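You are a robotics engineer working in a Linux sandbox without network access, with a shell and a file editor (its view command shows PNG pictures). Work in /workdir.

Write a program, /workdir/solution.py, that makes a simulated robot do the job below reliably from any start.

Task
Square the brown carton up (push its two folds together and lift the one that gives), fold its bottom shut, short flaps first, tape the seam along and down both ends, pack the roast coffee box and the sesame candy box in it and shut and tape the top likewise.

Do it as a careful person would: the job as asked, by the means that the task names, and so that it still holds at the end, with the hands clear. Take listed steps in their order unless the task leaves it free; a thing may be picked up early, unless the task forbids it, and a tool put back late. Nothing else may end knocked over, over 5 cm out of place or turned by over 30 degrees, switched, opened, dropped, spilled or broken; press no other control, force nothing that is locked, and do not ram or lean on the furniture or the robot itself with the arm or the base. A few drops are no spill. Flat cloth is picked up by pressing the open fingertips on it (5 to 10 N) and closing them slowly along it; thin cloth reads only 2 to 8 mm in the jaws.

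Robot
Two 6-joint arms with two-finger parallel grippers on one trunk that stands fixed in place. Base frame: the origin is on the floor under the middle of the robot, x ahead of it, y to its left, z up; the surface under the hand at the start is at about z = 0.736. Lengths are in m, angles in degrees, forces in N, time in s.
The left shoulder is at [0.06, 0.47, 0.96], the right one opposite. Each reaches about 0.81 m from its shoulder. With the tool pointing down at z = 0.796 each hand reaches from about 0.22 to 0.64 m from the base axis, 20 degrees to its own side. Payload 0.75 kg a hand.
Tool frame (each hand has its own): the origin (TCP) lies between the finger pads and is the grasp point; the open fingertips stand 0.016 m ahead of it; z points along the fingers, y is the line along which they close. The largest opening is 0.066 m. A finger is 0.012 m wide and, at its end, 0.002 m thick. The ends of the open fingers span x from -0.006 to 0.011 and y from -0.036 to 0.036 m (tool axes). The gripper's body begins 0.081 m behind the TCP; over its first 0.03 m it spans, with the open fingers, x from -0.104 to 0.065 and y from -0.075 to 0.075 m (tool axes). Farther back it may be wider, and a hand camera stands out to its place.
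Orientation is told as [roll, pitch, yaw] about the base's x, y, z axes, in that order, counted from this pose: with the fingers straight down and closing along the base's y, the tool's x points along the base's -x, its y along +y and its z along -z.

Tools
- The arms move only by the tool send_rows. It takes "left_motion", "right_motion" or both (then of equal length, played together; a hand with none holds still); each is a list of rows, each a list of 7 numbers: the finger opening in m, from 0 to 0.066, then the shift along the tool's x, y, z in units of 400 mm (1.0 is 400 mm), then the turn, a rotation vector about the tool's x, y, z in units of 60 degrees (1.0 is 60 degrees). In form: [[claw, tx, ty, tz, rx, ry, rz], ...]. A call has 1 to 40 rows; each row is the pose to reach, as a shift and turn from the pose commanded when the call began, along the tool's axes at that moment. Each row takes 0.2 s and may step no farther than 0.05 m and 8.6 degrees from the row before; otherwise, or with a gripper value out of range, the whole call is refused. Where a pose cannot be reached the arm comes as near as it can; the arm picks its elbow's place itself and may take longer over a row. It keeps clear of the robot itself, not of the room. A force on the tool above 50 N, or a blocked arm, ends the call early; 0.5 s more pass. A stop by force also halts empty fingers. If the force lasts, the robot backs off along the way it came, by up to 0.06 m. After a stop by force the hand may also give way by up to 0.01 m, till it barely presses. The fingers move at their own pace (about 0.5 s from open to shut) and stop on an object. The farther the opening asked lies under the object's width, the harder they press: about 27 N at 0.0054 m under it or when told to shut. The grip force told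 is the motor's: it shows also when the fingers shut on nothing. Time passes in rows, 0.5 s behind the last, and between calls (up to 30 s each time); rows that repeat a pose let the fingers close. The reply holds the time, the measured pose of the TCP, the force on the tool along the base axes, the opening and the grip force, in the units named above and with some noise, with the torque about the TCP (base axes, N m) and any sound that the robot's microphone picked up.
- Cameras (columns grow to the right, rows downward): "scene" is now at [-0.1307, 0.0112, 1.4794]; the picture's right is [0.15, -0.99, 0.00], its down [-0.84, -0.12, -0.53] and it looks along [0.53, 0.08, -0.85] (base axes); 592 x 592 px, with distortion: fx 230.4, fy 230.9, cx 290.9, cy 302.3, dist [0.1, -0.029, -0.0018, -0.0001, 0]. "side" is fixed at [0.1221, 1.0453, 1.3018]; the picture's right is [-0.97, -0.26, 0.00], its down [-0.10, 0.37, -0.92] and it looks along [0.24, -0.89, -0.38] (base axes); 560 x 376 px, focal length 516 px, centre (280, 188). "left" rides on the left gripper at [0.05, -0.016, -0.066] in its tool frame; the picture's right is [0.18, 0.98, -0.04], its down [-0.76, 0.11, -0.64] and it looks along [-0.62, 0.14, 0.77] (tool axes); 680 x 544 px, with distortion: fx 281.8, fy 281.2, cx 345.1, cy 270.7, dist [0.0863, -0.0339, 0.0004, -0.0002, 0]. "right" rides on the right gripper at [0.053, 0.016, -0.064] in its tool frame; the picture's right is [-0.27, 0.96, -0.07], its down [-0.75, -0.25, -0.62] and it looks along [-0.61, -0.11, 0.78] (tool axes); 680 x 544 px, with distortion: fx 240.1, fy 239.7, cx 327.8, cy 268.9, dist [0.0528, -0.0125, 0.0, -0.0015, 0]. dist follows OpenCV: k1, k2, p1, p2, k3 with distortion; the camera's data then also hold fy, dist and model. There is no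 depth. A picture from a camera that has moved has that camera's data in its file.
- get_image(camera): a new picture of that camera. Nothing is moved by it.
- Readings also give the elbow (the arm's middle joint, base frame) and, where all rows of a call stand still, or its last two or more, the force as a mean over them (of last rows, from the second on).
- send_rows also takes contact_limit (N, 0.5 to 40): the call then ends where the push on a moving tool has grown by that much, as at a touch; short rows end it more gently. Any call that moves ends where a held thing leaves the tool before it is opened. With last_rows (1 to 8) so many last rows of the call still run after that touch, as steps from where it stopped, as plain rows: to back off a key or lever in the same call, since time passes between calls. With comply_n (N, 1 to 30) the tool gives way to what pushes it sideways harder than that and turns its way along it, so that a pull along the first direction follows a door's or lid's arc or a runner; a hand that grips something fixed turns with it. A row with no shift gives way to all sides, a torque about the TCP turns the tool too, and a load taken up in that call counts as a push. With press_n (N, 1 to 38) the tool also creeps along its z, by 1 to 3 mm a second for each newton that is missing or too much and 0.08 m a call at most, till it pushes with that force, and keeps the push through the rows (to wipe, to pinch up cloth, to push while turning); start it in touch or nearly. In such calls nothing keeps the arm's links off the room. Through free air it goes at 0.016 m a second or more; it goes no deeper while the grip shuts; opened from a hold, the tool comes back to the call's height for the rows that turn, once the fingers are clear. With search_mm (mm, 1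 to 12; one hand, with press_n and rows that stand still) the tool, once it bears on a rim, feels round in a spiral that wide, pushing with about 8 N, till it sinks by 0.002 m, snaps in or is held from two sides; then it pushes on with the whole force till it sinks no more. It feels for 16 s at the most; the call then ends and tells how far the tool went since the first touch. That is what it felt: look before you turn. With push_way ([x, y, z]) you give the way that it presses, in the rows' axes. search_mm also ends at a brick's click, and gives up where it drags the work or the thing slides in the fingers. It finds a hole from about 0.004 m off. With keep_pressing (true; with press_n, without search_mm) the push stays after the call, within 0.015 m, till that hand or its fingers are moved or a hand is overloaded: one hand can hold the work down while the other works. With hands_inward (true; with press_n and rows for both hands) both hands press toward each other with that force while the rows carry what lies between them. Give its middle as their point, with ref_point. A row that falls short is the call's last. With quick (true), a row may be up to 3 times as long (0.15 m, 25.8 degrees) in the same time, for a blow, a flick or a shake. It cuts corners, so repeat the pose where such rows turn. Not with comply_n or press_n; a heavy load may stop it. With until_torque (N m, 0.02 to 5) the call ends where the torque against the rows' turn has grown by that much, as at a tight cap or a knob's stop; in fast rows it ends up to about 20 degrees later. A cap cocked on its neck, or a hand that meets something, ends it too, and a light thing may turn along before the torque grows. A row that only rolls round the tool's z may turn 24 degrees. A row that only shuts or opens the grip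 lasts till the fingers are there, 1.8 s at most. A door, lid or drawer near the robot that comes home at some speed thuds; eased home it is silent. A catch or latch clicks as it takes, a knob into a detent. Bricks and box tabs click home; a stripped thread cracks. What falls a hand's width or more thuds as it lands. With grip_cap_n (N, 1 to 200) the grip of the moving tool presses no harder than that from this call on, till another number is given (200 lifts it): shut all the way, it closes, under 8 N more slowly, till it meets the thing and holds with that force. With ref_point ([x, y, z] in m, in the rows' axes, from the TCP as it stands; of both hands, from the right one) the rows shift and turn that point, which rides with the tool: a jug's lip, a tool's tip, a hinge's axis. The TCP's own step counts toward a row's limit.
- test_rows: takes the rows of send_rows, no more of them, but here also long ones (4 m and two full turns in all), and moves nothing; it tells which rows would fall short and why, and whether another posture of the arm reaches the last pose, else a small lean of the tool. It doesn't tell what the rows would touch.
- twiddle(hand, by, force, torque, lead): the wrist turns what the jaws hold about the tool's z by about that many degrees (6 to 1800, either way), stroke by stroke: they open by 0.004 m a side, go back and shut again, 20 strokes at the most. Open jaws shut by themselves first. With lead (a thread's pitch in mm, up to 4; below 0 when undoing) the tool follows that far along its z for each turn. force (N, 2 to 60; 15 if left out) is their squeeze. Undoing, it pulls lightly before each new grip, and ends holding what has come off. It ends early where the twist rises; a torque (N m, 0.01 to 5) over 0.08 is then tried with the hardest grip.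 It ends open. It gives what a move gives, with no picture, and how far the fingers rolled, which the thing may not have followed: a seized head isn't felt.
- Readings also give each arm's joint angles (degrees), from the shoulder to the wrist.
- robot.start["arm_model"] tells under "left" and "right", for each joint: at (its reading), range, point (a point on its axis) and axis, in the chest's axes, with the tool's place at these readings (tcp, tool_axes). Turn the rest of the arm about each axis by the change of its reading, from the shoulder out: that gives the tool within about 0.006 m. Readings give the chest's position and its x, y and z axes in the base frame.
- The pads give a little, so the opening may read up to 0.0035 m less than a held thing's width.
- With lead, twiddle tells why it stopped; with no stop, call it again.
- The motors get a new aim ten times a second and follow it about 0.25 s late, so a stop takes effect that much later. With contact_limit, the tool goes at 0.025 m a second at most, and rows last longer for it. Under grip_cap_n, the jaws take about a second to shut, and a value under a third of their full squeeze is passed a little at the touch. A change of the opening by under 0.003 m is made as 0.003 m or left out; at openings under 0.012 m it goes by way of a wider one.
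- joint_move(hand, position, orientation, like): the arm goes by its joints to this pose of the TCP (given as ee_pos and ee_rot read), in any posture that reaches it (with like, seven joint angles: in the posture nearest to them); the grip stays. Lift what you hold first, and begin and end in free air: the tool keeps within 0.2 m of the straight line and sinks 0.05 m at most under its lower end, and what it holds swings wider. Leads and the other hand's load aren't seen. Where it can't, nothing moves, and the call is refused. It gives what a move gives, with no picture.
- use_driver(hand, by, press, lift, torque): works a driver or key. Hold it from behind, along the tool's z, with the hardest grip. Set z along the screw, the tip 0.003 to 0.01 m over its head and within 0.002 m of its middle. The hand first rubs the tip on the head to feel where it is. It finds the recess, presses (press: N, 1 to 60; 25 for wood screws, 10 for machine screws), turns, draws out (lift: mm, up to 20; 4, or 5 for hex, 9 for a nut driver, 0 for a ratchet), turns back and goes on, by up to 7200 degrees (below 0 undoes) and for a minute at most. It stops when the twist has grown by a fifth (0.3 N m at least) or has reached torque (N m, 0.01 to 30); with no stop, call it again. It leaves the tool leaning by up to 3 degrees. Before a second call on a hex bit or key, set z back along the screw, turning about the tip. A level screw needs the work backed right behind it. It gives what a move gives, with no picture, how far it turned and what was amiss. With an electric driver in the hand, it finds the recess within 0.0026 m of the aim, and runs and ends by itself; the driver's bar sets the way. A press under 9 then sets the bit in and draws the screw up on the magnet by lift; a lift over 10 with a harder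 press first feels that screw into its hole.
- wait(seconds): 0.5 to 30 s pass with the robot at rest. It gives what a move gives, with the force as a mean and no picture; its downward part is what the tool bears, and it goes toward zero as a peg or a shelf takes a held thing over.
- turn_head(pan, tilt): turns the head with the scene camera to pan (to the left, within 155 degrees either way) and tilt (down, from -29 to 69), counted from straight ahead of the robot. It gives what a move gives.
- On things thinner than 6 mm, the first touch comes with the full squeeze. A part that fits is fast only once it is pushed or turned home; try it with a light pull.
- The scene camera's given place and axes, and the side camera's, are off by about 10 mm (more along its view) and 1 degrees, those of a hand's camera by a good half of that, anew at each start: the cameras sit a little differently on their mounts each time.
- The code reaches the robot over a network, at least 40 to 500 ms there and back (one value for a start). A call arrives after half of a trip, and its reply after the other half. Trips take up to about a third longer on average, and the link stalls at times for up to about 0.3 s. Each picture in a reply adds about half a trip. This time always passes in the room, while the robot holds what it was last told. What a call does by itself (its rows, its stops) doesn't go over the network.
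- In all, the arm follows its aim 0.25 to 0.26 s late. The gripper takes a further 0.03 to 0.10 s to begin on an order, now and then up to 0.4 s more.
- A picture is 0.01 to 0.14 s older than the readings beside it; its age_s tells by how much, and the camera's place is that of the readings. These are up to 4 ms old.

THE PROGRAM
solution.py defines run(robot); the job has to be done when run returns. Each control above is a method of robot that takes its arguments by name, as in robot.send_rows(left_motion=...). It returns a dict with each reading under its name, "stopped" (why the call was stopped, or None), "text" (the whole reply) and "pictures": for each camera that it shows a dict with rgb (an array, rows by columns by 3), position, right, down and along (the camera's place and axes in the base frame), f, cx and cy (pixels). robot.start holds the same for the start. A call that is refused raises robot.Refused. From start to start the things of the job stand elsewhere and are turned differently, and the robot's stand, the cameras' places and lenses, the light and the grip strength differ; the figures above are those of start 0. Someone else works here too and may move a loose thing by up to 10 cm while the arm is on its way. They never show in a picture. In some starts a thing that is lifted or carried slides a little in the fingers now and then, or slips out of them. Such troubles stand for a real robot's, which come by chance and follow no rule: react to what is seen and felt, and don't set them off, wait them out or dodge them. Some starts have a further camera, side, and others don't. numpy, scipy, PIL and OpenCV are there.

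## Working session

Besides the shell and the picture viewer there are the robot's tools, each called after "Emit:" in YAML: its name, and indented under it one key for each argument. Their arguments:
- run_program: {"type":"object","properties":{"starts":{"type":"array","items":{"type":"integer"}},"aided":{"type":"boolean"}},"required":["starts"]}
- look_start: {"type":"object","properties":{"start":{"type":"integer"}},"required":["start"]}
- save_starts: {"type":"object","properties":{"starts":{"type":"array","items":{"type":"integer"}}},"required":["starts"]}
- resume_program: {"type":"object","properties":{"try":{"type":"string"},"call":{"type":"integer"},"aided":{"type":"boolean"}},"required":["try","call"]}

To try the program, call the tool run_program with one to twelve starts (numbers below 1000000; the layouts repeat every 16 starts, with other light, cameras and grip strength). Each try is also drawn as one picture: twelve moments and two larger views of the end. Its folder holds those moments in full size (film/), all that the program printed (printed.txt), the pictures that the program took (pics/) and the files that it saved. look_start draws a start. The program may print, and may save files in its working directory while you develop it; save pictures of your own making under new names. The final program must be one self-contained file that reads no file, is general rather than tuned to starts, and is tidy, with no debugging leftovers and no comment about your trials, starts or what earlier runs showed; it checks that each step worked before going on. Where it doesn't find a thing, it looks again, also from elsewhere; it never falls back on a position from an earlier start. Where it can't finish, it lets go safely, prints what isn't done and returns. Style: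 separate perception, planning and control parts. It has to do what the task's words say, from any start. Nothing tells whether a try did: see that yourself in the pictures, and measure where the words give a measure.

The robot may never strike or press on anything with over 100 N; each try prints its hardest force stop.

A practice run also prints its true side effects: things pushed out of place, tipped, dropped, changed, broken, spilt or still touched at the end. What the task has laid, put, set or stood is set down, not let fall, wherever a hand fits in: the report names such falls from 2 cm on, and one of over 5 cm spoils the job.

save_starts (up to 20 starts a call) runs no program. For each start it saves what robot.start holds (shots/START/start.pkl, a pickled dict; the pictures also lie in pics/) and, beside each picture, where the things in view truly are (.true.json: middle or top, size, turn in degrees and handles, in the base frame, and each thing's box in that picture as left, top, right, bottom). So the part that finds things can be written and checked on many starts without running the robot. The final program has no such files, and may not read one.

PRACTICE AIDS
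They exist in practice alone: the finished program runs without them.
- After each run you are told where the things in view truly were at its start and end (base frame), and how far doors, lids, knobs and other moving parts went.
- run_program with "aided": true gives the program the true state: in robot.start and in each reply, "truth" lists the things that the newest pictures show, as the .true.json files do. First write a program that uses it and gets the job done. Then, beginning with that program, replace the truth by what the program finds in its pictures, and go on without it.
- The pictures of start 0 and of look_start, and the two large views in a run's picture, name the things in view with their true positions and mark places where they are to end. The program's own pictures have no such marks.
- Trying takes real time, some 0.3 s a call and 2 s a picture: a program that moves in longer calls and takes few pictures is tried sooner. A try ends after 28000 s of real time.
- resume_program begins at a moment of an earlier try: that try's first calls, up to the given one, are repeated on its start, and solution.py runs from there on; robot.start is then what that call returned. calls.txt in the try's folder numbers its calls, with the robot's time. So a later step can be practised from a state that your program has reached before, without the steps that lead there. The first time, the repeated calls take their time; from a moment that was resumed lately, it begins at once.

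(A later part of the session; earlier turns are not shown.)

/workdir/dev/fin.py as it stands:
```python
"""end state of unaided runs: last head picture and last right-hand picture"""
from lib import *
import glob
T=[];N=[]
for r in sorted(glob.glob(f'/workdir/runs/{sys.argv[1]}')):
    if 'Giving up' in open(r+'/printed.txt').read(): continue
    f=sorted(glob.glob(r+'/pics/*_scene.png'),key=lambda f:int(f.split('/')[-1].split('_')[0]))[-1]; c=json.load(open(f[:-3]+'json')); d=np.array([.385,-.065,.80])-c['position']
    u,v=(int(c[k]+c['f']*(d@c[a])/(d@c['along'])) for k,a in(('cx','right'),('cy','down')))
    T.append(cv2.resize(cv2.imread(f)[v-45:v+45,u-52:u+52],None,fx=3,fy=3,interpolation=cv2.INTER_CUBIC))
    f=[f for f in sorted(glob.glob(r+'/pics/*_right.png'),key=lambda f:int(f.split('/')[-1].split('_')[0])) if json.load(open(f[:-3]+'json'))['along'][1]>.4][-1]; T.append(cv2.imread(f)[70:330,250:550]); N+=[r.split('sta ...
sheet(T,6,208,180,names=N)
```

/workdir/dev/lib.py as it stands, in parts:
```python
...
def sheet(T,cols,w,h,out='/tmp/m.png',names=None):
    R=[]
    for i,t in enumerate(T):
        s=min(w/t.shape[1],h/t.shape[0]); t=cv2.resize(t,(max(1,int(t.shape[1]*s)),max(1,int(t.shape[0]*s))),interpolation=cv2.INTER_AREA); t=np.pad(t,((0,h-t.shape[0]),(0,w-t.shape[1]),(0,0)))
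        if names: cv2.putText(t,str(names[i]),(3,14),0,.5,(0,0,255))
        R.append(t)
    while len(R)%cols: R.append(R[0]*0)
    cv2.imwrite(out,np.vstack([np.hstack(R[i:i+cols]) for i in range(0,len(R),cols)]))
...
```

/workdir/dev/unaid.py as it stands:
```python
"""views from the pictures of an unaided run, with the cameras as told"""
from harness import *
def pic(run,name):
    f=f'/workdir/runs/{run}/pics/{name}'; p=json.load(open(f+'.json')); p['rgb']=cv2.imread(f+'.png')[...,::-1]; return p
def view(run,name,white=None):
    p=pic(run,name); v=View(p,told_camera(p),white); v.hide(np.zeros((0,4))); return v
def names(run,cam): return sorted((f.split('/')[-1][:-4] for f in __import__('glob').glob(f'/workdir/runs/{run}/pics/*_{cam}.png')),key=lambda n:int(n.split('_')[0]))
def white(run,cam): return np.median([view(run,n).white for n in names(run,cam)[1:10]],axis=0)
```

```bash
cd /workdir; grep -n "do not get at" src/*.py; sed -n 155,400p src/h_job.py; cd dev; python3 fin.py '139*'
```

```text
src/h_job.py:315:        require(plan, "the hands do not get at the flat carton's edges")
class Job(Workshop):
    """The steps of the job. Each one looks first, and checks what it has done."""

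    def __init__(self, robot):
        super().__init__(robot)
        self.squeezes = GENTLE_SQUEEZES
        self.calibrated_at = self.places = self.gun_home = self.gun_grip = self.held_box = None
        self.gun_way_back, self.astray, self.packed = np.eye(4), list(BOX_SIZES), {}
        self.fold_heights = cycle((0.002, 0.004, 0, 0.003, 0.001, 0.005))

    # Getting ready

    def calibrate(self):
        """Looks at the flat carton from many sides, to learn where the cameras and the fingers truly are."""
        for arm in self.rig.arms:
            self.rig.swing(arm, [PARKED], OPEN)
        self.sight.scene_camera = None
        for pan, tilt in ((0, 55), (15, 48), (-15, 62)):
            self.rig.call("turn_head", pan=pan, tilt=tilt)
            self.rig.wait(0.5)
            shots = [self.sight.shot()]
            scene = shots[0][2]
            self.flat = before = find_flat_carton([scene], BENCH_HEIGHT, 0.015, self.flat)
            if before is not None:
                break
        else:
            raise Failure("the flat carton is not to be seen")
        self.survey(scene, before[2, 3])
        target = flat_middle(before)[:3, 3]
        for arm in self.rig.arms:
            for q in telling_views(arm.model, self.viewpoints(arm, target, 0.22, 90), target, 8):
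                self.swing(arm, q)
                self.rig.wait(0.5)
                shots.append(self.sight.shot(arm))
            self.park(arm)
        require(close_to(before, self.see_flat(), 0.003, 1), "the carton was moved while it was measured")
        calibration = Calibration({arm.name: arm.told for arm in self.rig.arms}, scene.camera, before)
        require(np.percentile(calibration.solve(shots), 25) > 0.5, "the cameras do not agree")
        self.sight.scene_camera, self.flat = calibration.scene, placed(calibration.base)
        for arm in self.rig.arms:
            arm.model = calibration.arms[arm.name]
        self.calibrated_at = flat_middle(self.flat)

    def calibrate_again(self):
        """A calibration holds best where it was made, so it is made anew if the carton has come far since."""
        self.park(self.left, self.right)
        if not close_to(flat_middle(self.places.opening), self.calibrated_at, 0.12, 45):
            self.calibrate()
        self.choose_places()

    def choose_places(self):
        view = self.sight.look()[0]
        self.survey(view, self.flat[2, 3])
        self.see_gun()
        for name in BOX_SIZES.keys() - self.boxes.keys():
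            self.see_box(name)
        self.map_room(view, self.room.bench)
        self.park(self.left, self.right)
        self.places = Places(self.room, self.right.model, self.gun)

    def make_room(self):
        """Sets the next box down beside the work place, ready for packing; the handiest one comes first."""
        def handiness(name):
            return max((merit for merit, _, _ in self.grasps(self.left, name, SHIFTING_GRIPS)), default=-np.inf)

        for name in set(self.astray) - self.boxes.keys():
            self.see_box(name)
        name = max(self.astray, key=handiness)
        self.set_aside(name)
        self.astray.remove(name)

    # Boxes

    def grasps(self, arm, name, grips):
        cuboids = self.things(name)
        return box_grasps(arm.model, self.boxes[name], lambda spheres: self.room.clearances(spheres, cuboids), grips)

    def squeeze_box(self, arm):
        """Shuts the fingers softly and firms the grip by steps; a squeeze under which a box gave is not used again."""
        self.rig.move(arm.to(grip=0), hold=10, grip_cap_n=self.squeezes[0])
        width = arm.gap
        for count, squeeze in enumerate(self.squeezes[1:], 1):
            self.rig.move(arm.to(), hold=4, grip_cap_n=squeeze)
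            if arm.gap < width - 0.0007:
                self.squeezes = self.squeezes[:count]
                self.rig.move(arm.to(grip=min(OPEN, width + 0.008)), hold=2)
                return self.squeeze_box(arm)

    def take_box(self, arm, name, grips):
        for _ in range(3):
            grasps = self.grasps(arm, name, grips)
            require(grasps, f"the {arm.name} hand cannot take the {name}")
            _, expected, grip = grasps[0]
            self.travel(arm, backed(expected.base @ grip, 0.1), expected.base @ grip, grip=OPEN)
            box = self.see_box(name, arm)
            box = replace(box, base=box.base @ turn_z(180 * (box.base[:3, 0] @ expected.base[:3, 0] < 0)))
            if close_to(box.base, expected.base, 0.015, 12):
                break
        else:
            raise Failure(f"the {name} does not stay in its place")
        grip = raised(grip, box.size[2] - expected.size[2])
        tool = box.base @ grip
        self.rig.steer(arm.to(backed(tool, 0.04)), most=2, speed=0.08)
        self.rig.reach_down(arm, tool)
        self.squeeze_box(arm)
        require(abs(arm.gap + 0.002 - box.size[1]) < 0.009, f"the fingers missed the {name}")
        self.held_box = self.boxes.pop(name), grip
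        arm.cargo = Cargo(filling_spheres(box.shape(), tool), tool[2, :3], 5000 * box.size.prod())
        self.rig.hoist(arm, 0.04)

    def release_box(self, arm):
        self.held_box, arm.cargo = None, arm.NOTHING
        self.rig.move(arm.to())
        self.rig.move(arm.to(grip=min(OPEN, arm.gap + 0.014)), hold=2)
        self.rig.move(arm.to(), grip_cap_n=FULL_SQUEEZE)

    def put_box(self, arm, places):
        box, grip = self.held_box

        def clear(q):
            return min(elbow_room(arm.model, q), *self.room.clearances(arm_spheres(arm.model.links(q), OPEN))) > 0.005

        def reachable(base):
            path = best_path(arm.model, [raised(base @ grip, 0.06), base @ grip], PARKED)
            return path and all(map(clear, path))

        base = next(filter(reachable, places), None)
        require(base is not None, f"there is no room for the {box.name}")
        self.travel(arm, raised(base @ grip, 0.04), base @ grip)
        require(arm.holds, f"the {box.name} has left the fingers")
        self.rig.steer(arm.to(raised(base @ grip, 0.012), raised(base @ grip, -0.001)), most=3)
        self.release_box(arm)
        self.boxes[box.name] = replace(box, base=base)
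        self.rig.move(arm.to(raised(arm.aim, 0.06), grip=OPEN))

    def set_aside(self, name):
        box = self.see_box(name)
        mapped_as_foreign = Plan.at(self.room.clear, box.base[:3, 3]).item() < 0
        if mapped_as_foreign:
            self.park(self.left)
            self.map_room(self.sight.look()[0], self.room.bench)
        if not self.grasps(self.left, name, SHIFTING_GRIPS):
            self.park(self.left)
            self.take_box(self.right, name, SHIFTING_GRIPS)
            self.put_box(self.right, relay_places(self.room, self.left.model, box, self.things()))
            self.park(self.right)
        self.take_box(self.left, name, SHIFTING_GRIPS)
        one_more = any(other != name for other in self.astray)
        self.put_box(self.left, parking_places(self.room, self.left.model, self.places, box, self.things(), one_more))

    # Squaring the carton up

    def span(self):
        return norm(apply(self.left.pose, TIP * Z) - apply(self.right.pose, TIP * Z))

    def slide_flat(self, goal, offset):
        """Takes the flat carton between the fingertips and brings it toward a goal, close over the bench."""
        rig, start = self.rig, self.flat
        problem = {arm: arm.model for arm in rig.arms}, self.room, self.things("carton"), start, goal
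        plan = sliding_plan(*problem) or pushing_plan(*problem)
        require(plan, "the hands do not get at the flat carton's edges")
        offsets = dict.fromkeys(plan, offset)

        def at(stage, out, height, force=0):
            return [arm.to(raised(at_edge(edges[stage], *stance, out), height + offsets[arm]),
                           push=-force * edges[stage][:3, 1]) for arm, (edges, stance) in plan.items()]

        def clamped():
            return self.span() > norm(apply(self.left.aim - self.right.aim, TIP * Z)) - 0.016

        for arm, (edges, stance) in plan.items():
            tools = [at_edge(edge, *stance, 0.008) for edge in edges]
            self.travel(arm, raised(tools[0], 0.07), *tools, grip=0)
        if not close_to(self.see_flat(), start, 0.005, 2):
            return
        for out, height in ((0.015, 0.025), (0.015, 0.01), (0.014, 0.003), (0.01, 0.002), (0.006, 0.001), (0.002, 0)):
            rig.steer(*at(0, out, height), most=3)
            for arm in plan:
                offsets[arm] += 0.002 * arm.grounded
        rig.move(*at(0, -0.002, 0), speed=0.02)
        if len(plan) == 1:
            rig.move(*at(-1, 0, 0.001), speed=0.02, contact_limit=30)
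            return rig.move(*at(-1, 0.012, 0.05))
        rig.move(*at(0, 0, 0, 7))
        for stage in range(4):
            rig.move(*at(stage, 0, 0.011, 7), speed=0.05)
            if not clamped():
                break
        rig.move(*at(stage, 0, 0.005, 7))
        rig.move(*at(stage, 0.015, 0.005), speed=0.04)
        rig.move(*at(stage, 0.015, 0.055))

    def lay_out(self):
        """Brings the flat carton to where both hands reach its folds."""
        goal = self.places.opening
        for offset in (0, 0, -0.001, 0, 0.001, -0.002, 0):
            if close_to(flat_middle(self.see_flat()), flat_middle(goal), 0.016, 5):
                return
            self.slide_flat(goal, offset)
        raise Failure("the flat carton does not follow the fingers")

    def see_folds(self, *arms):
        """The lower wall's pose and the corner's angle of a carton that is still flat or has sunk back."""
        if not self.carton:
            return self.see_flat(*arms), 2
        carton = self.see_carton(self.carton, SUNKEN_SPREAD, *arms)
        return carton.middle @ inverse(Carton.lying(np.eye(4), carton.corner).middle), carton.corner

    def squeeze_folds(self, expected, corner):
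        """Pushes the folds together and lifts the right one, which gives if the fingertip is level with its hinge."""
        rig, left, right, offset = self.rig, self.left, self.right, next(self.fold_heights)
        self.travel(left, at_left_fold(expected, 0.02, 0.06), at_left_fold(expected), grip=OPEN)
        self.travel(right, raised(at_right_fold(expected, corner, 0.02), 0.055), at_right_fold(expected, corner),
                    at_right_fold(expected, 95, lean=45), grip=OPEN)
        base, corner = self.see_folds(left, right)
        if not close_to(base, expected, 0.015, 4):
            return False
        along = base[:3, 0]

        def at(out, height, force=0, more=0):
            return (left.to(raised(at_left_fold(base, out), height), push=force * along),
                    right.to(raised(at_right_fold(base, corner + more, out), height + offset), push=-force * along))

        rig.move(left.to(grip=0), right.to(grip=0))
        for out, height in ((0.014, 0.02), (0.009, 0.006), (0.005, 0)):
            rig.steer(*at(out, height), most=1.5)
        rig.move(*at(-0.002, 0), speed=0.02)
        rig.move(*at(0, 0, 7))
        rig.move(at(0, 0.015, 7)[1], speed=0.03)
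        span = self.span()
        for force in range(7, 20, 3):
            rig.move(*at(0, 0, force, 22), speed=0.04)
            if self.span() < span - 0.006:
                self.carton = Carton.lying(base, corner + 5)
                require(self.span() > span - 0.035, "the fingers slipped off a fold")
                rig.move(left.to(at_left_fold(base, 0, 0.004), push=6 * along),
                         right.to(at_right_fold(base, 40), push=-6 * along), speed=0.04)
                self.lift_fold(base, 40)
                return True
        rig.move(*at(0, 0.003, 7), speed=0.04)
        rig.move(*at(0.015, 0.003), speed=0.04)
        rig.move(*at(0.02, 0.05))
        return False

    def lift_fold(self, base, corner):
        """Takes the right fold on from a corner's angle until the carton lies square; the right hand stays on it."""
```

View /tmp/m.png

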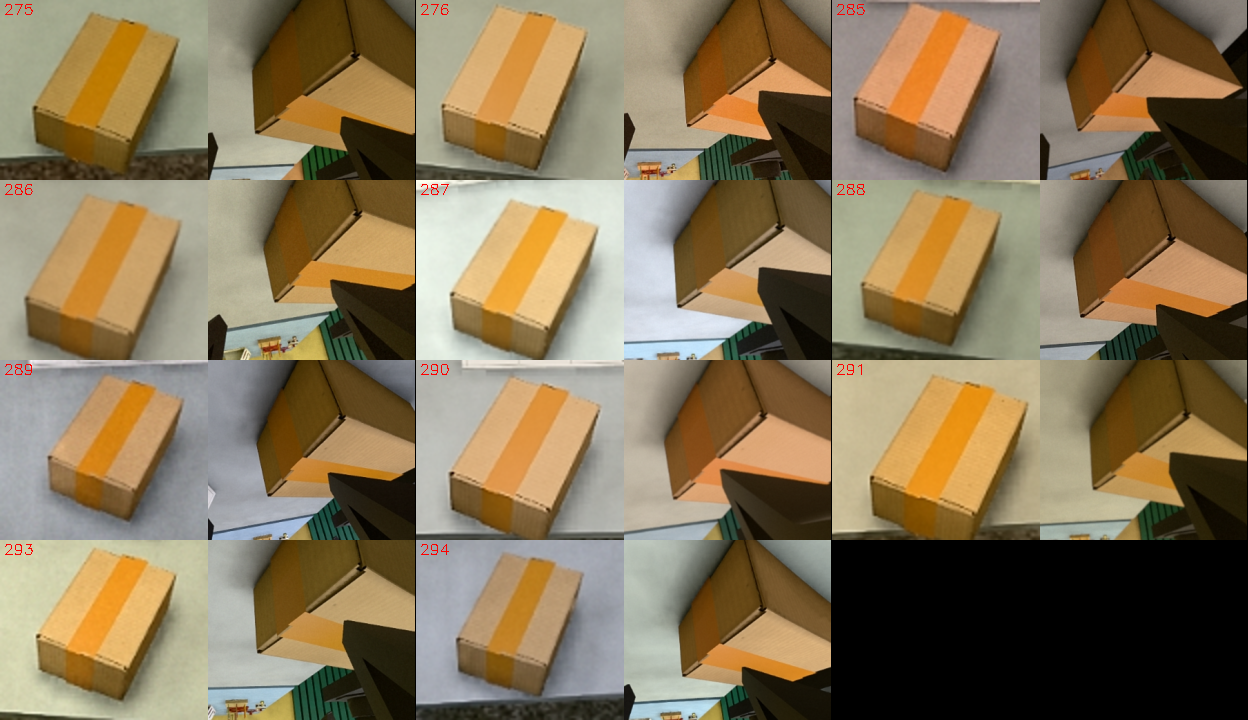

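```bash
cd /workdir; grep -n "def sliding_plan" -B22 -A62 src/f_poses.py; grep -n "class Places" -A48 src/*.py; ls runs/139_start292/pics | grep png | tr '\n' ' '; sed -n '130,200p' runs/139_start292/calls.txt | cut -c1-60 | paste - - - | column -t -s$'\t'
```

```text
305-    """The best stance, as (merit, the arguments of at_edge), in which a hand can go along with an edge."""
306-    best = (-np.inf, None)
307-    for stance in product((1, -1), (0, 20, 38), (25, 42, 5, -12)):
308-        merit = -0.05 * abs(stance[2] - 25) - 0.03 * stance[1]
309-        tools = [at_edge(edge, *stance, out=0.008) for edge in edges]
310-        path = merit > best[0] and best_path(model, [raised(tools[0], 0.07), *tools, raised(tools[-1], 0.05)], PARKED)
311-        if path and all(q[2] > 25 and abs(q[4]) > 12 and model.margin(q) > 6 for q in path):
312-            spheres = np.array([arm_spheres(model.links(q), 0.0) for q in path])
313-            fingers, rest = (part.reshape(-1, 4) for part in np.split(spheres, [FINGER_SPHERES], axis=1))
314-            gap = min(room.clearances(rest, things).min(), Plan.at(room.clear, fingers).min(),
315-                      Plan.at(room.inside, edges[0][:3, 3])[0] - 0.01,
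316-                      (cuboid_distances(fingers[:, :3], things) - fingers[:, 3]).min())
317-            best = max(best, (merit + 400 * min(gap - 0.008, 0), stance), key=lambda pair: pair[0])
318-    return best
319-
320-
321-def flat_way(start, way, turn):
322-    """The flat carton's poses as it is shifted and turned about its middle."""
323-    return [shift(*way * min(1, 1.5 * share)) @ flat_middle(start) @ turn_z(turn * share) @ shift(-WIDTH / 2)
324-            for share in np.linspace(0, 1, 4)]
325-
326-
327:def sliding_plan(models, room, things, start, goal):
328-    """How the hands slide the flat carton between them, all or part of its way: (edges, stance) for each."""
329-    way, turn = (flat_middle(goal) - flat_middle(start))[:3, 3], wrap(heading(goal) - heading(start))
330-    sides = sorted((0, 90, 180, 270), key=lambda side: -sin(heading(start) + side + turn / 4))[:2]
331-    best, plan = LEAST_MERIT, None
332-    shares = (1, 1), (1, 0.5), (0.5, 0.25)
333-    for (shifted, turned), side, along in product(shares, sides, (0, -0.04, 0.04, -0.07, 0.07)):
334-        if best > -2 - 4 * (1 - turned):
335-            break
336-        bases = flat_way(start, way * shifted, turn * turned)
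337-        ways = [[flat_edge(base, side + flip, along * cos(flip)) for base in bases] for flip in (0, 180)]
338-        merits, stances = zip(*(edge_stance(model, room, things, edges) for model, edges in zip(models.values(), ways)))
339-        if min(merits) - 4 * (1 - turned) > best:
340-            best, plan = min(merits) - 4 * (1 - turned), dict(zip(models, zip(ways, stances)))
341-    return plan
342-
343-
344-def pushing_plan(models, room, things, start, goal):
345-    """How one hand pushes the flat carton a little nearer to its goal."""
346-    way = (flat_middle(goal) - flat_middle(start))[:3, 3]
347-    outward = {side: flat_edge(start, side, 0)[:3, 1] for side in (0, 90, 180, 270)}
348-    for side, (hand, model) in product(sorted(outward, key=lambda side: outward[side] @ way)[:2], models.items()):
349-        push = outward[side] * np.clip(outward[side] @ way, -0.08, -0.02)
350-        edges = [flat_edge(base, side, 0) for base in flat_way(start, push, 0)]
351-        merit, stance = edge_stance(model, room, things, edges)
352-        if merit > LEAST_MERIT:
353-            return {hand: (edges, stance)}
354-    return None
355-
356-
357-def parking_places(room, left_model, places, box, others, one_more=False):
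358-    """Poses for a box, beside the work places and pointing at the left shoulder; the roomiest come first."""
359-    def roominess(base):
360-        solids = replace(box, base=base).shape()
361-        rim = apply(base, [(along, across, 0.02) for along in (-0.065, 0, 0.065) for across in (-0.03, 0.03)])
362-        gaps = [Plan.at(room.inside, rim).min() + 0.015, Plan.at(room.clear, rim).min() - 0.04,
363-                (cuboid_distances(busy[:, :3], solids) - busy[:, 3]).min(),
364-                cuboid_distances(rim, others).min() - 0.03, cuboid_distances(rim, carton).min() - 0.06]
365-        stretch = max(0, norm(base[:2, 3] - left_model.shoulder[:2]) - 0.54)
366-        return min(*gaps, 0.035) - 0.01 * base[0, 3] - 0.3 * stretch
367-
368-    def left_over(base):
369-        apart = (np.abs(apply(inverse(base), bases[:, :3, 3]))[:, :2] - (0.155, 0.086)).max(axis=1)
370-        return np.minimum(scores, apart).max()
371-
372-    low_hands = at_left_fold(places.opening, 0.03), clamping(places.turning, 1, 180, 0.08, 0.03)
373-    busy = np.vstack([low_spheres(left_model, tool) for tool in low_hands])
374-    carton = Carton(raised(places.packing, HALF_SHUT), lower=90).shape()
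375-    bases = np.array([placed((x, y, room.bench, atan2(left_model.shoulder[1] - y, left_model.shoulder[0] - x)))
376-                      for x, y in product(np.arange(0.29, 0.63, 0.015), np.arange(0.27, 0.56, 0.015))])
377-    scores = np.array([roominess(base) for base in bases])
378-    ranks = np.minimum(scores, [left_over(base) for base in bases]) + 0.1 * scores if one_more else scores
379-    return [bases[index] for index in np.argsort(-ranks) if scores[index] > -0.012]
380-
381-
382-def relay_places(room, left_model, box, others):
383-    """Poses for a box, between the arms, at which the left hand can take it."""
384-    def clearances(spheres):
385-        return room.clearances(spheres, others)
386-
387-    for x, y, turn in product(np.arange(0.32, 0.52, 0.04), np.arange(0.16, -0.05, -0.04), (0, -30, 30, -60, 60, 90)):
388-        base = placed((x, y, room.bench, turn + atan2(left_model.shoulder[1] - y, left_model.shoulder[0] - x)))
389-        rim = apply(base, [(along, across, 0.005) for along in (-0.065, 0, 0.065) for across in (-0.03, 0.03)])
src/f_poses.py:162:class Places:
src/f_poses.py-163-    """Where the carton is worked on: within easy reach of both hands, well on the bench and clear of the gun."""
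src/f_poses.py-164-
src/f_poses.py-165-    def __init__(self, room, right_model, gun):
src/f_poses.py-166-        def grazing(base):
src/f_poses.py-167-            spheres = low_spheres(right_model, at_right_fold(base, 2, 0.015))
src/f_poses.py-168-            return max(0, (spheres[:, 3] + 0.015 - cuboid_distances(spheres[:, :3], gun_bulk(gun))).max())
src/f_poses.py-169-
src/f_poses.py-170-        x = 0.385 if Plan.at(room.inside, (0.385, -0.04))[0] > 0.09 else 0.398
src/f_poses.py-171-        self.opening = min((placed((x + 0.017, y, room.bench, -100)) for y in (0.04, 0.055, 0.07, 0.085)), key=grazing)
src/f_poses.py-172-        self.squaring, self.sealing, self.turned, self.packing = (
src/f_poses.py-173-            placed((x, y, room.bench, WORK_HEADING)) for y in (-0.02, -0.06, -0.01, 0.06))
src/f_poses.py-174-        self.turning = placed((x + 0.016, -0.015, room.bench, -14))
src/f_poses.py-175-
src/f_poses.py-176-
src/f_poses.py-177-def gun_places(model, base, grip, margin):
src/f_poses.py-178-    """Poses of the lying gun, from the nearest on, at which a grip keeps clear of the deck and the joints' ends."""
src/f_poses.py-179-    for turn in (0, 5, -5, 10, -10, 16, -16, 24, -24):
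src/f_poses.py-180-        place = base @ about_hold(turn_z(turn))
src/f_poses.py-181-        lack = DECK_EDGE + 0.018 - apply(place, GUN_HOLD - 0.177 * X)[0]
src/f_poses.py-182-        place = shift(lack + 0.015 if lack > 0 else 0) @ place
src/f_poses.py-183-        path = best_path(model, [raised(place @ grip, 0.1), place @ grip], PARKED)
src/f_poses.py-184-        if path and min(map(model.margin, path)) > margin:
src/f_poses.py-185-            yield place
src/f_poses.py-186-
src/f_poses.py-187-
src/f_poses.py-188-def gun_slides(start, goals):
src/f_poses.py-189-    """The poses of the resting gun on its way to each footing, and then those of ever smaller parts of these ways."""
src/f_poses.py-190-    here, rest = placing(gun_footing(start)), GUN_RESTS[gun_side(start)]
src/f_poses.py-191-    for (shifted, turned), goal in product(((1, 1), (1, 0.5), (0.6, 0.6), (1, 0.25), (0.3, 0.3)), goals):
src/f_poses.py-192-        x, y, _, turn = placing(goal) - here
src/f_poses.py-193-        step = np.array([shifted * x, shifted * y, 0, turned * wrap(turn)])
src/f_poses.py-194-        if turned == 1 or norm(step[:2]) > 0.03 or abs(step[3]) > 10:
src/f_poses.py-195-            yield [placed(here + share * step) @ rest for share in np.linspace(0, 1, 2 + int(abs(step[3]) / 25))]
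src/f_poses.py-196-
src/f_poses.py-197-
src/f_poses.py-198-def gun_tipping(start):
src/f_poses.py-199-    """The gun's poses as it is rolled past its balance, and the pose in which it settles from there."""
src/f_poses.py-200-    side, rise, roll, onward, sideways = GUN_TIPPINGS[gun_side(start)]
src/f_poses.py-201-    footing, bench = gun_footing(start) @ shift(y=sideways), gun_corners(start)[:, 2].min() + 0.002
src/f_poses.py-202-    tipped = footing @ turn_y(-rise) @ turn_x(roll) @ shift(z=-0.029)
src/f_poses.py-203-    way = [blend(start, tipped, share) for share in (0.25, 0.5, 0.75, 1)]
src/f_poses.py-204-    return ([start] + [raised(base, bench - gun_corners(base)[:, 2].min()) for base in way],
src/f_poses.py-205-            footing @ shift(onward) @ GUN_RESTS[side])
src/f_poses.py-206-
src/f_poses.py-207-
src/f_poses.py-208-def handle_grip(base, along, lean, sense):
src/f_poses.py-209-    """The tool's pose on the handle of the resting gun, from above."""
src/f_poses.py-210-    roll = atan2(base[2, 1], base[2, 2])
000_left.png 000_right.png 000_scene.png 000_side.png 008_scene.png 012_left.png 015_left.png 019_left.png 023_left.png 026_left.png 030_left.png 034_left.png 038_left.png 043_right.png 047_right.png 051_right.png 055_right.png 059_right.png 063_right.png 067_right.png 071_right.png 075_scene.png 077_scene.png 079_scene.png 083_scene.png 086_scene.png 087_left.png 108_scene.png 113_scene.png 114_right.png 137_scene.png 138_left.png 158_scene.png 162_scene.png 177_scene.png 186_scene.png 194_scene.png 202_scene.png 210_scene.png 218_scene.png bash: column: command not found
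```

View /workdir/runs/139_start292/film.png

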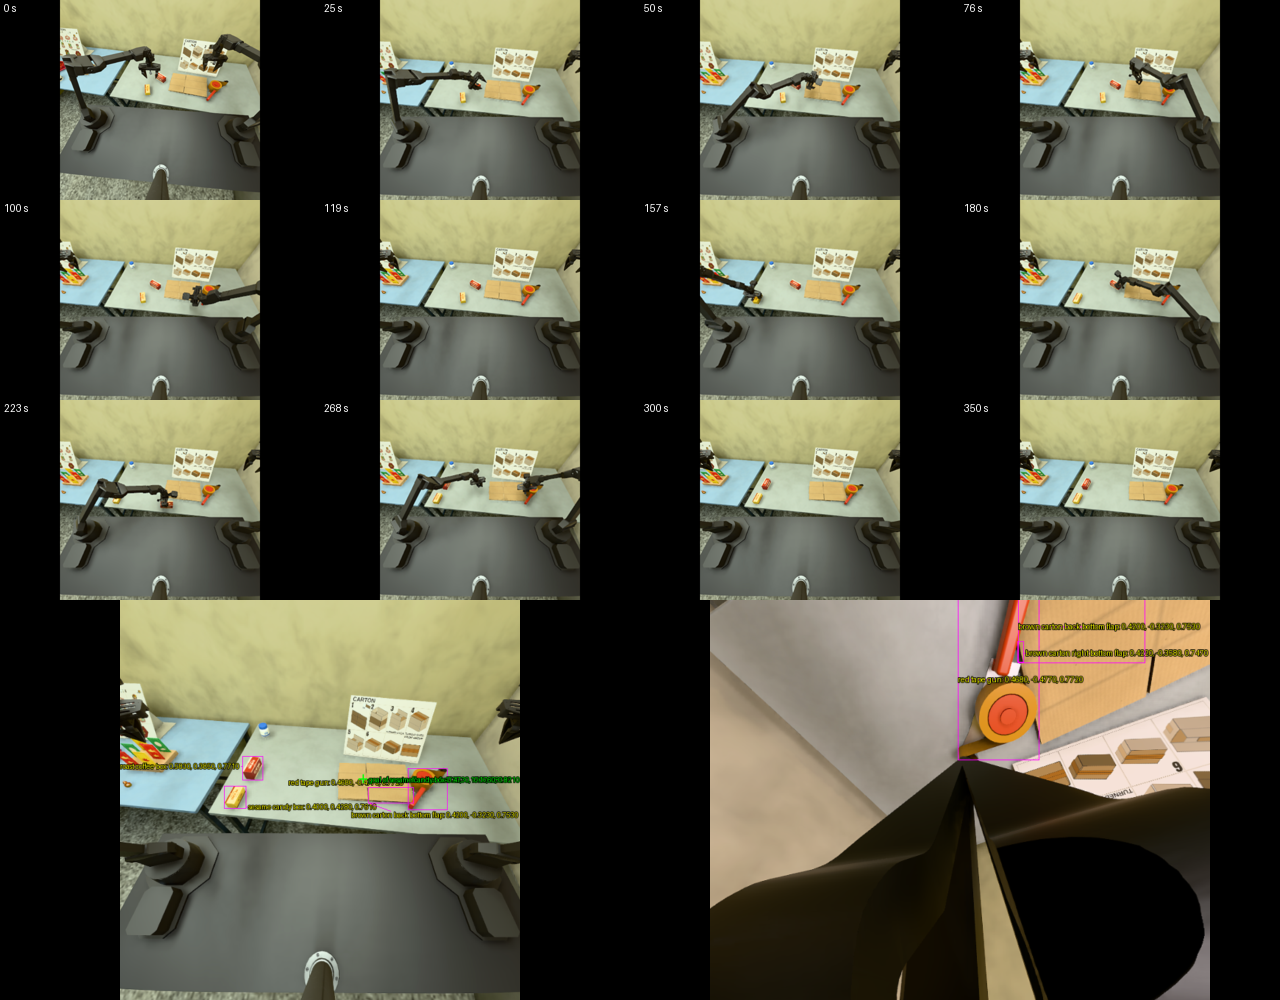

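```bash
cd /workdir; sed -n '135,172p' runs/139_start292/calls.txt | cut -c1-70 | paste - - ; cat dev/callmap.py | head -20; sed -n 285,304p src/f_poses.py; grep -n "def flat_edge" -A12 src/*.py;  grep -n "def at_edge" -A10 src/*.py; grep -n "LEAST_MERIT =" src/*.py; cd dev; cat > /tmp/c.py <<'EOF'
import sys; sys.path.insert(0,'/workdir/dev')
from unaid import *
T=[];N=[]
for n in('162','177','186','194'):
    im=pic('139_start292',n+'_scene')['rgb'][...,::-1][170:340,270:530]; T.append(cv2.resize(np.ascontiguousarray(im),None,fx=3,fy=3,interpolation=cv2.INTER_CUBIC)); N.append(n)
sheet(T,2,640,420,names=N)
EOF
python3 /tmp/c.py
```

```text
135 252.7 s send_rows	136 254.0 s wait
137 254.2 s get_image	138 256.3 s send_rows
139 257.5 s send_rows	140 258.5 s send_rows
141 259.4 s send_rows	142 260.6 s send_rows
143 261.5 s send_rows	144 262.5 s send_rows
145 263.7 s send_rows	146 264.8 s send_rows
147 265.8 s send_rows	148 266.9 s send_rows
149 268.2 s send_rows	150 269.5 s wait
151 269.7 s get_image	152 273.8 s send_rows
153 275.8 s send_rows	154 276.7 s send_rows
155 278.7 s send_rows	156 282.9 s send_rows
157 285.4 s send_rows	158 286.7 s wait
159 286.9 s get_image	160 290.7 s send_rows
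161 292.7 s send_rows	162 293.6 s send_rows
163 295.6 s send_rows	164 297.0 s send_rows
165 298.4 s send_rows	166 299.6 s wait
167 299.8 s get_image	168 303.8 s send_rows
169 305.8 s send_rows	170 306.8 s send_rows
171 308.7 s send_rows	172 310.1 s send_rows
"""callmap.py run first last: calls of an unaided run with durations and picture names"""
import sys,glob
r='/workdir/runs/'+sys.argv[1]; P=iter(sorted((f.split('/')[-1][:-4] for f in glob.glob(r+'/pics/*.png') if '/000_' not in f),key=lambda n:int(n.split('_')[0]))); t0=0; out=[]
for l in open(r+'/calls.txt'):
    w=l.split()
    if not w or not w[0].isdigit(): continue
    n,t=int(w[0]),float(w[1]); s=f'[{n}={next(P)}]' if w[3]=='get_image' else f'{n}:{t-t0:.1f}'+('' if w[3]=='send_rows' else w[3][0]); t0=t
    if int(sys.argv[2])<=n<=int(sys.argv[3]): out.append(s)
print(*out)
        ways = (way for way in chain(gun_slides(start, goals), unturned) if self.gap(*way) > least)
        return next(filter(None, (self.stroke(way, way[-1]) for way in ways)), None)

    def drag(self, start):
        """The hand's poses for drawing the gun toward the handy place by its roll, and the gun's pose after that."""
        def tools(aside):
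            down = on_roll(self.model, start, aside)
            return [raised(down, 0.04), down, on_roll(self.model, end, aside)]

        def roominess(aside):
            path = best_path(self.model, tools(aside), PARKED) or []
            gaps = [self.room.clearances(self.behind_fingers(q), self.things).min() for q in path]
            return min(0.005, min(gaps, default=-np.inf))

        way = (self.handy_place - start[:3, 3]) * (1, 1, 0)
        end = shift(*way * min(1, 0.1 / (norm(way) + 1e-9))) @ start
        return tools(max((0, 20, -20, 35, -35), key=roominess)), end


def edge_stance(model, room, things, edges):
src/f_poses.py:35:def flat_edge(base, side, along):
src/f_poses.py-36-    """A place on the flat carton's outline, with y pointing outward; side is that way's angle from the right fold."""
src/f_poses.py-37-    reach = HALF_TUBE if side % 180 else (LENGTH + WIDTH) / 2
src/f_poses.py-38-    return flat_middle(base) @ turn_z(side - 90) @ shift(along, reach, 0.003 if side else 0.008)
src/f_poses.py-39-
src/f_poses.py-40-
src/f_poses.py-41-def at_edge(edge, way, along, outward, out=0.0):
src/f_poses.py-42-    """Shut fingertips beside an edge, just over the bench; the hand leans so far along the edge and away from it."""
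src/f_poses.py-43-    return leaning(edge, (0, out + 0.003, 0.001 + 0.007 * sin(along)), way * along, outward, x=way * X)
src/f_poses.py-44-
src/f_poses.py-45-
src/f_poses.py-46-def at_left_fold(base, out=0.0, height=0.003, lean=44):
src/f_poses.py-47-    return base @ fingertips((-LENGTH / 2 - 0.0016 - out, 0, height), (sin(lean), 0, -cos(lean)), -Y)
src/f_poses.py:41:def at_edge(edge, way, along, outward, out=0.0):
src/f_poses.py-42-    """Shut fingertips beside an edge, just over the bench; the hand leans so far along the edge and away from it."""
src/f_poses.py-43-    return leaning(edge, (0, out + 0.003, 0.001 + 0.007 * sin(along)), way * along, outward, x=way * X)
src/f_poses.py-44-
src/f_poses.py-45-
src/f_poses.py-46-def at_left_fold(base, out=0.0, height=0.003, lean=44):
src/f_poses.py-47-    return base @ fingertips((-LENGTH / 2 - 0.0016 - out, 0, height), (sin(lean), 0, -cos(lean)), -Y)
src/f_poses.py-48-
src/f_poses.py-49-
src/f_poses.py-50-def at_right_fold(base, corner, out=0.0, lean=38):
src/f_poses.py-51-    along, height = LENGTH / 2 + WIDTH * cos(corner) + 0.0016 + out, 0.0028 + (WIDTH + 0.0025) * sin(corner)
src/f_poses.py:10:LEAST_MERIT = -11
```

View /tmp/m.png

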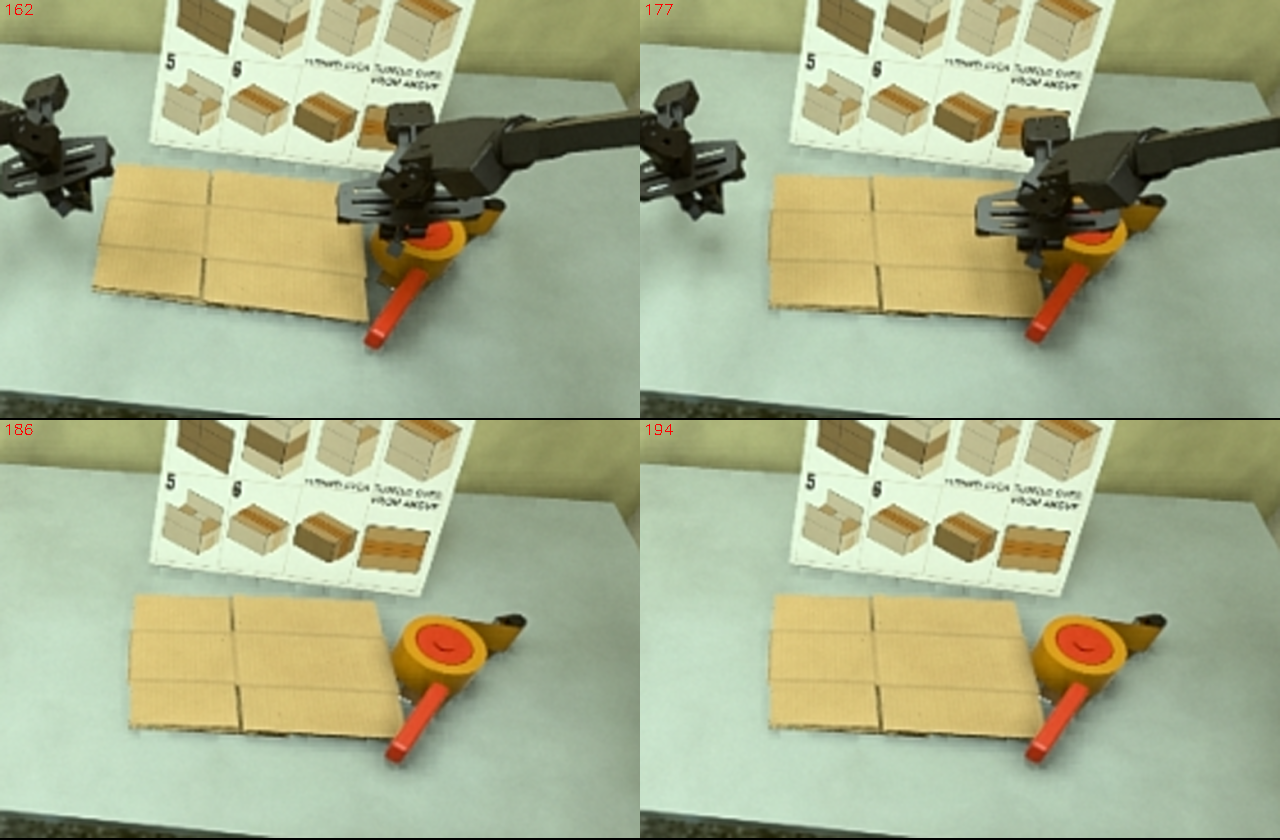

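```bash
cd /workdir; cat src/g_control.py; cat dev/mk.sh
```

```text
# ----------------------------------------------------------------------------
# Control: the soft joints are led ahead by what their load and friction take
# ----------------------------------------------------------------------------

@dataclass
class Move:
    arm: "Arm"
    poses: list
    grip: float
    push: np.ndarray


@dataclass
class Cargo:
    """What a hand carries, in its tool frame: its bulk, its upper side, its weight, and where it presses."""

    spheres: np.ndarray
    top: tuple = (0, 0, 0)
    weight: float = 0.0
    middle: tuple = (0, 0, 0)
    nose: tuple = (0, 0, 0)


class Arm:
    """What an arm reads, where it is meant to be, and what it has been told so as to get there."""

    GIVE = np.array([0.9, 0.3, 0.3, 1.1, 0.5, 4.0])
    SAG = np.array([0.75, 0.165, 0.2, 0.8, 0.35, 2.5])
    FRICTION = np.array([0.25, 0.06, 0.28, 0.15, 0.1, 0.37])
    LOAD_FRICTION = np.array([0.1, 0.107, 0.11, 0.15, 0.05, 0.0])
    NOTHING = Cargo(np.zeros((0, 4)))
    EMPTY_GAP = 0.0012

    def __init__(self, name, start):
        self.name = name
        self.told = self.model = Kinematics(name, start)
        self.cargo = self.NOTHING
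        self.read(start)
        self.grip = min(self.gap, OPEN)
        self.stay()

    def read(self, reply):
        self.q = np.delete(reply[self.name + "_joint angles"], 2)
        self.gap, self.force = reply[self.name + "_finger_gap"], reply[self.name + "_ft_force"]

    def stopped(self):
        """After a stop the robot orders about what holds the arm where it is; later rows count from there."""
        order = self.q - self.SAG * self.told.weight_torques(self.q)
        self.sent, self.adrift = self.told.tool(order), True
        return order

    def stay(self):
        self.aim_q, self.order_q = self.q, self.stopped()
        self.push, self.bias, self.way = np.zeros(3), np.zeros(6), np.zeros(6)

    @property
    def pose(self):
        return self.model.tool(self.q)

    @property
    def aim(self):
        return self.model.tool(self.aim_q)

    @property
    def lag(self):
        return (self.aim - self.pose)[:3, 3]

    @property
    def holds(self):
        return self.grip == 0 and self.gap > self.EMPTY_GAP

    @property
    def grounded(self):
        return self.force[2] > 12

    def spheres(self, q):
        links = self.model.links(q)
        carried = np.c_[apply(links[4], self.cargo.spheres[:, :3]), self.cargo.spheres[:, 3]]
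        return np.r_[arm_spheres(links, self.grip), carried]

    def to(self, *poses, grip=None, push=None):
        """A move through these poses; the opening and the force to push with stay unless given."""
        return Move(self, list(poses) or [self.aim], self.grip if grip is None else grip,
                    self.push if push is None else push * np.ones(3))

    def lead(self, q, push):
        """Sets the joint angles to order so that the arm comes to rest at q, pushing."""
        jacobian = self.told.jacobian(q)
        self.way = np.clip(self.way + (q - self.aim_q + self.SAG * ((push - self.push) @ jacobian[:3])) / 0.15, -1, 1)
        axes, weight = self.told.tool(q)[:3, :3], -self.cargo.weight * Z
        torque = np.cross(axes @ self.cargo.middle, weight) - np.cross(axes @ self.cargo.nose, push)
        load = self.told.weight_torques(q) + np.r_[weight - push, torque] @ jacobian
        self.aim_q, self.push = q, push
        self.order_q = q - self.SAG * load + (self.FRICTION + self.LOAD_FRICTION * abs(load)) * self.way + self.bias

    def force_of(self, bias):
        return np.linalg.lstsq(self.told.jacobian(self.q)[:3].T, bias / self.GIVE, rcond=None)[0]

    def insist(self, most):
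        """Leads further by what the joints fell short, up to so many newtons."""
        bias = self.bias + 0.8 * (self.aim_q - self.q)
        self.bias = bias * min(1, most / (norm(self.force_of(bias)) + 1e-9))

    def ease(self, keep_force=False):
        self.push = self.push + keep_force * self.force_of(self.bias)
        self.bias = np.zeros(6)


class Rig:
    """Both arms and the cameras."""

    MOST_ROWS = 40

    def __init__(self, robot):
        self.robot = robot
        self.left, self.right = self.arms = [Arm(name, robot.start) for name in HANDS]
        self.heard = ""

    def other(self, arm):
        return self.right if arm is self.left else self.left

    def call(self, name, **arguments):
        reply = getattr(self.robot, name)(**arguments)
        self.heard += " " + str(reply.get("heard") or "")
        if "left_ee_pos" in reply:
            for arm in self.arms:
                arm.read(reply)
        return reply

    def halt(self, reason, moving):
        """After a stop the arms that moved stay where they are, and the other one takes up its hold again."""
        for arm in self.arms:
            if arm in moving or arm.name + " hand" in reason:
                arm.stay()
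        if self.send(self.resumed({})):
            for arm in self.arms:
                arm.stay()
        raise Stopped(reason)

    def listen(self):
        """What has been heard since the last time of asking."""
        heard, self.heard = self.heard, ""
        return heard

    def picture(self, camera):
        return self.call("get_image", camera=camera)["pictures"][camera]

    def wait(self, seconds):
        self.call("wait", seconds=seconds)

    def anchor(self, arm):
        """Gives the arm its order anew as an absolute one, so that later rows count from a known pose."""
        tool = arm.told.tool(arm.order_q)
        with suppress(self.robot.Refused):
            reply = self.call("joint_move", hand=arm.name, position=tool[:3, 3].tolist(),
                              orientation=told_angles(tool).tolist(), like=np.insert(arm.order_q, 2, 0).tolist())
            arm.sent, arm.adrift = tool, False
            if reply["stopped"]:
                self.halt(reply["stopped"], [arm])

    def send(self, orders, **options):
        """Sends each arm its list of (pose, opening), and tells why the robot stopped, if it did."""
        motions = {}
        for arm, rows in orders.items():
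            steps = [(inverse(arm.sent) @ tool, grip) for tool, grip in rows]
            motions[arm.name + "_motion"] = [
                np.r_[grip, step[:3, 3] / 0.4, rotation_between(np.eye(4), step) / 60].tolist() for step, grip in steps]
        try:
            reply = self.call("send_rows", **motions, **options)
        except self.robot.Refused as refusal:
            for arm in orders:
                arm.aim_q = arm.order_q = arm.q
            raise Stopped(str(refusal)) from refusal
        for arm, rows in orders.items():
            arm.sent, arm.grip = rows[-1]
        if "out of reach" in reply["text"] and not reply["stopped"]:
            for arm in orders:
                arm.stay()
            raise FellShort("a pose was out of reach")
        return reply["stopped"]

    def perform(self, orders, **options):
        """Sends lists of any length. A stop because open or empty fingers came off something is passed over."""
        while any(orders.values()):
            holding = [arm for arm, rows in orders.items() if arm.holds and rows[-1][1] == 0]
            stop = self.send({arm: rows[:self.MOST_ROWS] for arm, rows in orders.items()}, **options)
            parted = re.search(r"row (\d+).*held thing left", stop or "")
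            if not stop:
                orders = {arm: rows[self.MOST_ROWS:] for arm, rows in orders.items()}
            elif parted and all(self.other(arm).name + " hand" in stop for arm in holding):
                orders, options = self.resumed({arm: rows[int(parted[1]) - 1:] for arm, rows in orders.items()}), {}
            else:
                self.halt(stop, orders)

    def resumed(self, orders):
        """What is left of stopped orders, with a lead-in from where both hands have come to rest."""
        orders = {arm: orders.get(arm) or [(arm.sent, arm.grip)] for arm in self.arms}
        for arm in self.arms:
            arm.stopped()
        count = max(steps_between(arm.sent, rows[0][0], 0.03, 6) for arm, rows in orders.items())
        return {arm: [(blend(arm.sent, rows[0][0], step / count), rows[0][1]) for step in range(1, count)]
                + padded(rows, max(map(len, orders.values()))) for arm, rows in orders.items()}

    def play(self, tracks, **options):
        """Leads each arm through its list of (joint angles, opening, push), all of one length."""
        orders = {arm: [] for arm in tracks}
        for points in zip(*tracks.values()):
            starts = [arm.order_q for arm in tracks]
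            for arm, (q, _, push) in zip(tracks, points):
                arm.lead(q, push)
            count = max(rows_between(arm.told, start, arm.order_q) for arm, start in zip(tracks, starts))
            for arm, start, (_, grip, _) in zip(tracks, starts, points):
                orders[arm] += [(arm.told.tool(q), grip) for q in np.linspace(start, arm.order_q, count + 1)[1:]]
        self.perform(orders, **options)

    def move(self, *moves, speed=0.1, turn=25, hold=0, **options):
        """Takes the hands together along straight lines; hold adds rows at the end, for the fingers."""
        legs = max(len(move.poses) for move in moves)
        ways = [padded([move.arm.aim] + move.poses, legs + 1) for move in moves]
        counts = [max(steps_between(way[leg], way[leg + 1], speed * ROW_TIME, turn * ROW_TIME) for way in ways)
                  for leg in range(legs)]
        ramp = max(1, *(int(norm(move.push - move.arm.push) / 3) for move in moves))
        tracks = {}
        for move, way in zip(moves, ways):
            arm = move.arm
            path = follow(arm.model, arm.aim_q, way, counts)
            if path is None:
                raise Failure(f"the {arm.name} hand cannot reach {way[-1][:3, 3].round(2)}")
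            tracks[arm] = [(q, move.grip, arm.push + (move.push - arm.push) * min(1, row / ramp))
                           for row, q in enumerate(padded(path, max(len(path), ramp) + hold), 1)]
        self.play(tracks, **options)

    def steer(self, *moves, most=8, again=0, speed=0.05):
        """Like move, but makes up after each pose for what the hands were pushed aside."""
        legs = max(len(move.poses) for move in moves) + again
        for leg in range(legs):
            self.move(*(replace(move, poses=[padded(move.poses, legs)[leg]]) for move in moves), speed=speed)
            for move in moves:
                move.arm.insist(most)

    def reach_down(self, arm, tool):
        """Takes open fingers round a thing, feeling whether they come down on it."""
        for short in (0.012, 0):
            self.move(arm.to(backed(tool, short)), speed=0.05, contact_limit=35)
            if norm(arm.lag) > 0.009:
                raise Stopped("the fingers came down on something")

    def hoist(self, arm, height):
        """Lifts a load; an arm that is stretched too far to bear it draws it nearer first."""
        homeward = shift(*0.03 * unit((arm.model.shoulder - arm.aim[:3, 3]) * (1, 1, 0)))
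        self.move(arm.to(raised(arm.aim, 0.025)), speed=0.05)
        for _ in range(4):
            if arm.lag[2] > 0.009:
                self.move(arm.to(homeward @ arm.aim), speed=0.05)
        self.move(arm.to(raised(arm.aim, height - 0.025)), speed=0.05)

    def swing(self, arm, path, grip=None):
        """Takes one arm through a list of joint angles, with a pause at each so that it cuts no corner."""
        self.play({arm: [(q, arm.grip if grip is None else grip, np.zeros(3)) for q in np.repeat(path, 2, axis=0)]})
        if arm.adrift:
            self.anchor(arm)


class Sight:
    """Takes pictures and turns them into views, with the cameras where the calibration puts them."""

    def __init__(self, rig):
        self.rig, self.scene_camera = rig, None
        self.whites = {name: [] for name in ("scene", *HANDS)}

    def shot(self, arm=None):
        name = arm.name if arm else "scene"
        picture = self.rig.picture(name)
        camera, q = told_camera(picture), None
        if arm:
            q = arm.told.nearest(camera @ inverse(arm.told.mount), arm.q)
            q = arm.q if q is None else q
            camera = arm.model.camera(q)
        elif self.scene_camera is not None:
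            camera = self.scene_camera
        whites = self.whites[name]
        view = View(picture, camera, np.median(whites, axis=0) if len(whites) > 2 else None)
        whites.append(view.white)
        view.hide(np.vstack([arm_spheres(each.model.links(each.q), each.gap) for each in self.rig.arms]))
        return name, q, view

    def look(self, *arms):
        """Views from the head and from these hands."""
        self.rig.wait(0.5)
        return [self.shot(arm)[2] for arm in (None, *arms)]
#!/bin/bash
# usage: mk.sh "resume='056_start1/cal',last='room'"
cat > /workdir/solution.py <<EOT
import sys; sys.path.insert(0,'/workdir/dev')
from harness import *
def run(robot): go(robot,$1)
EOT
```

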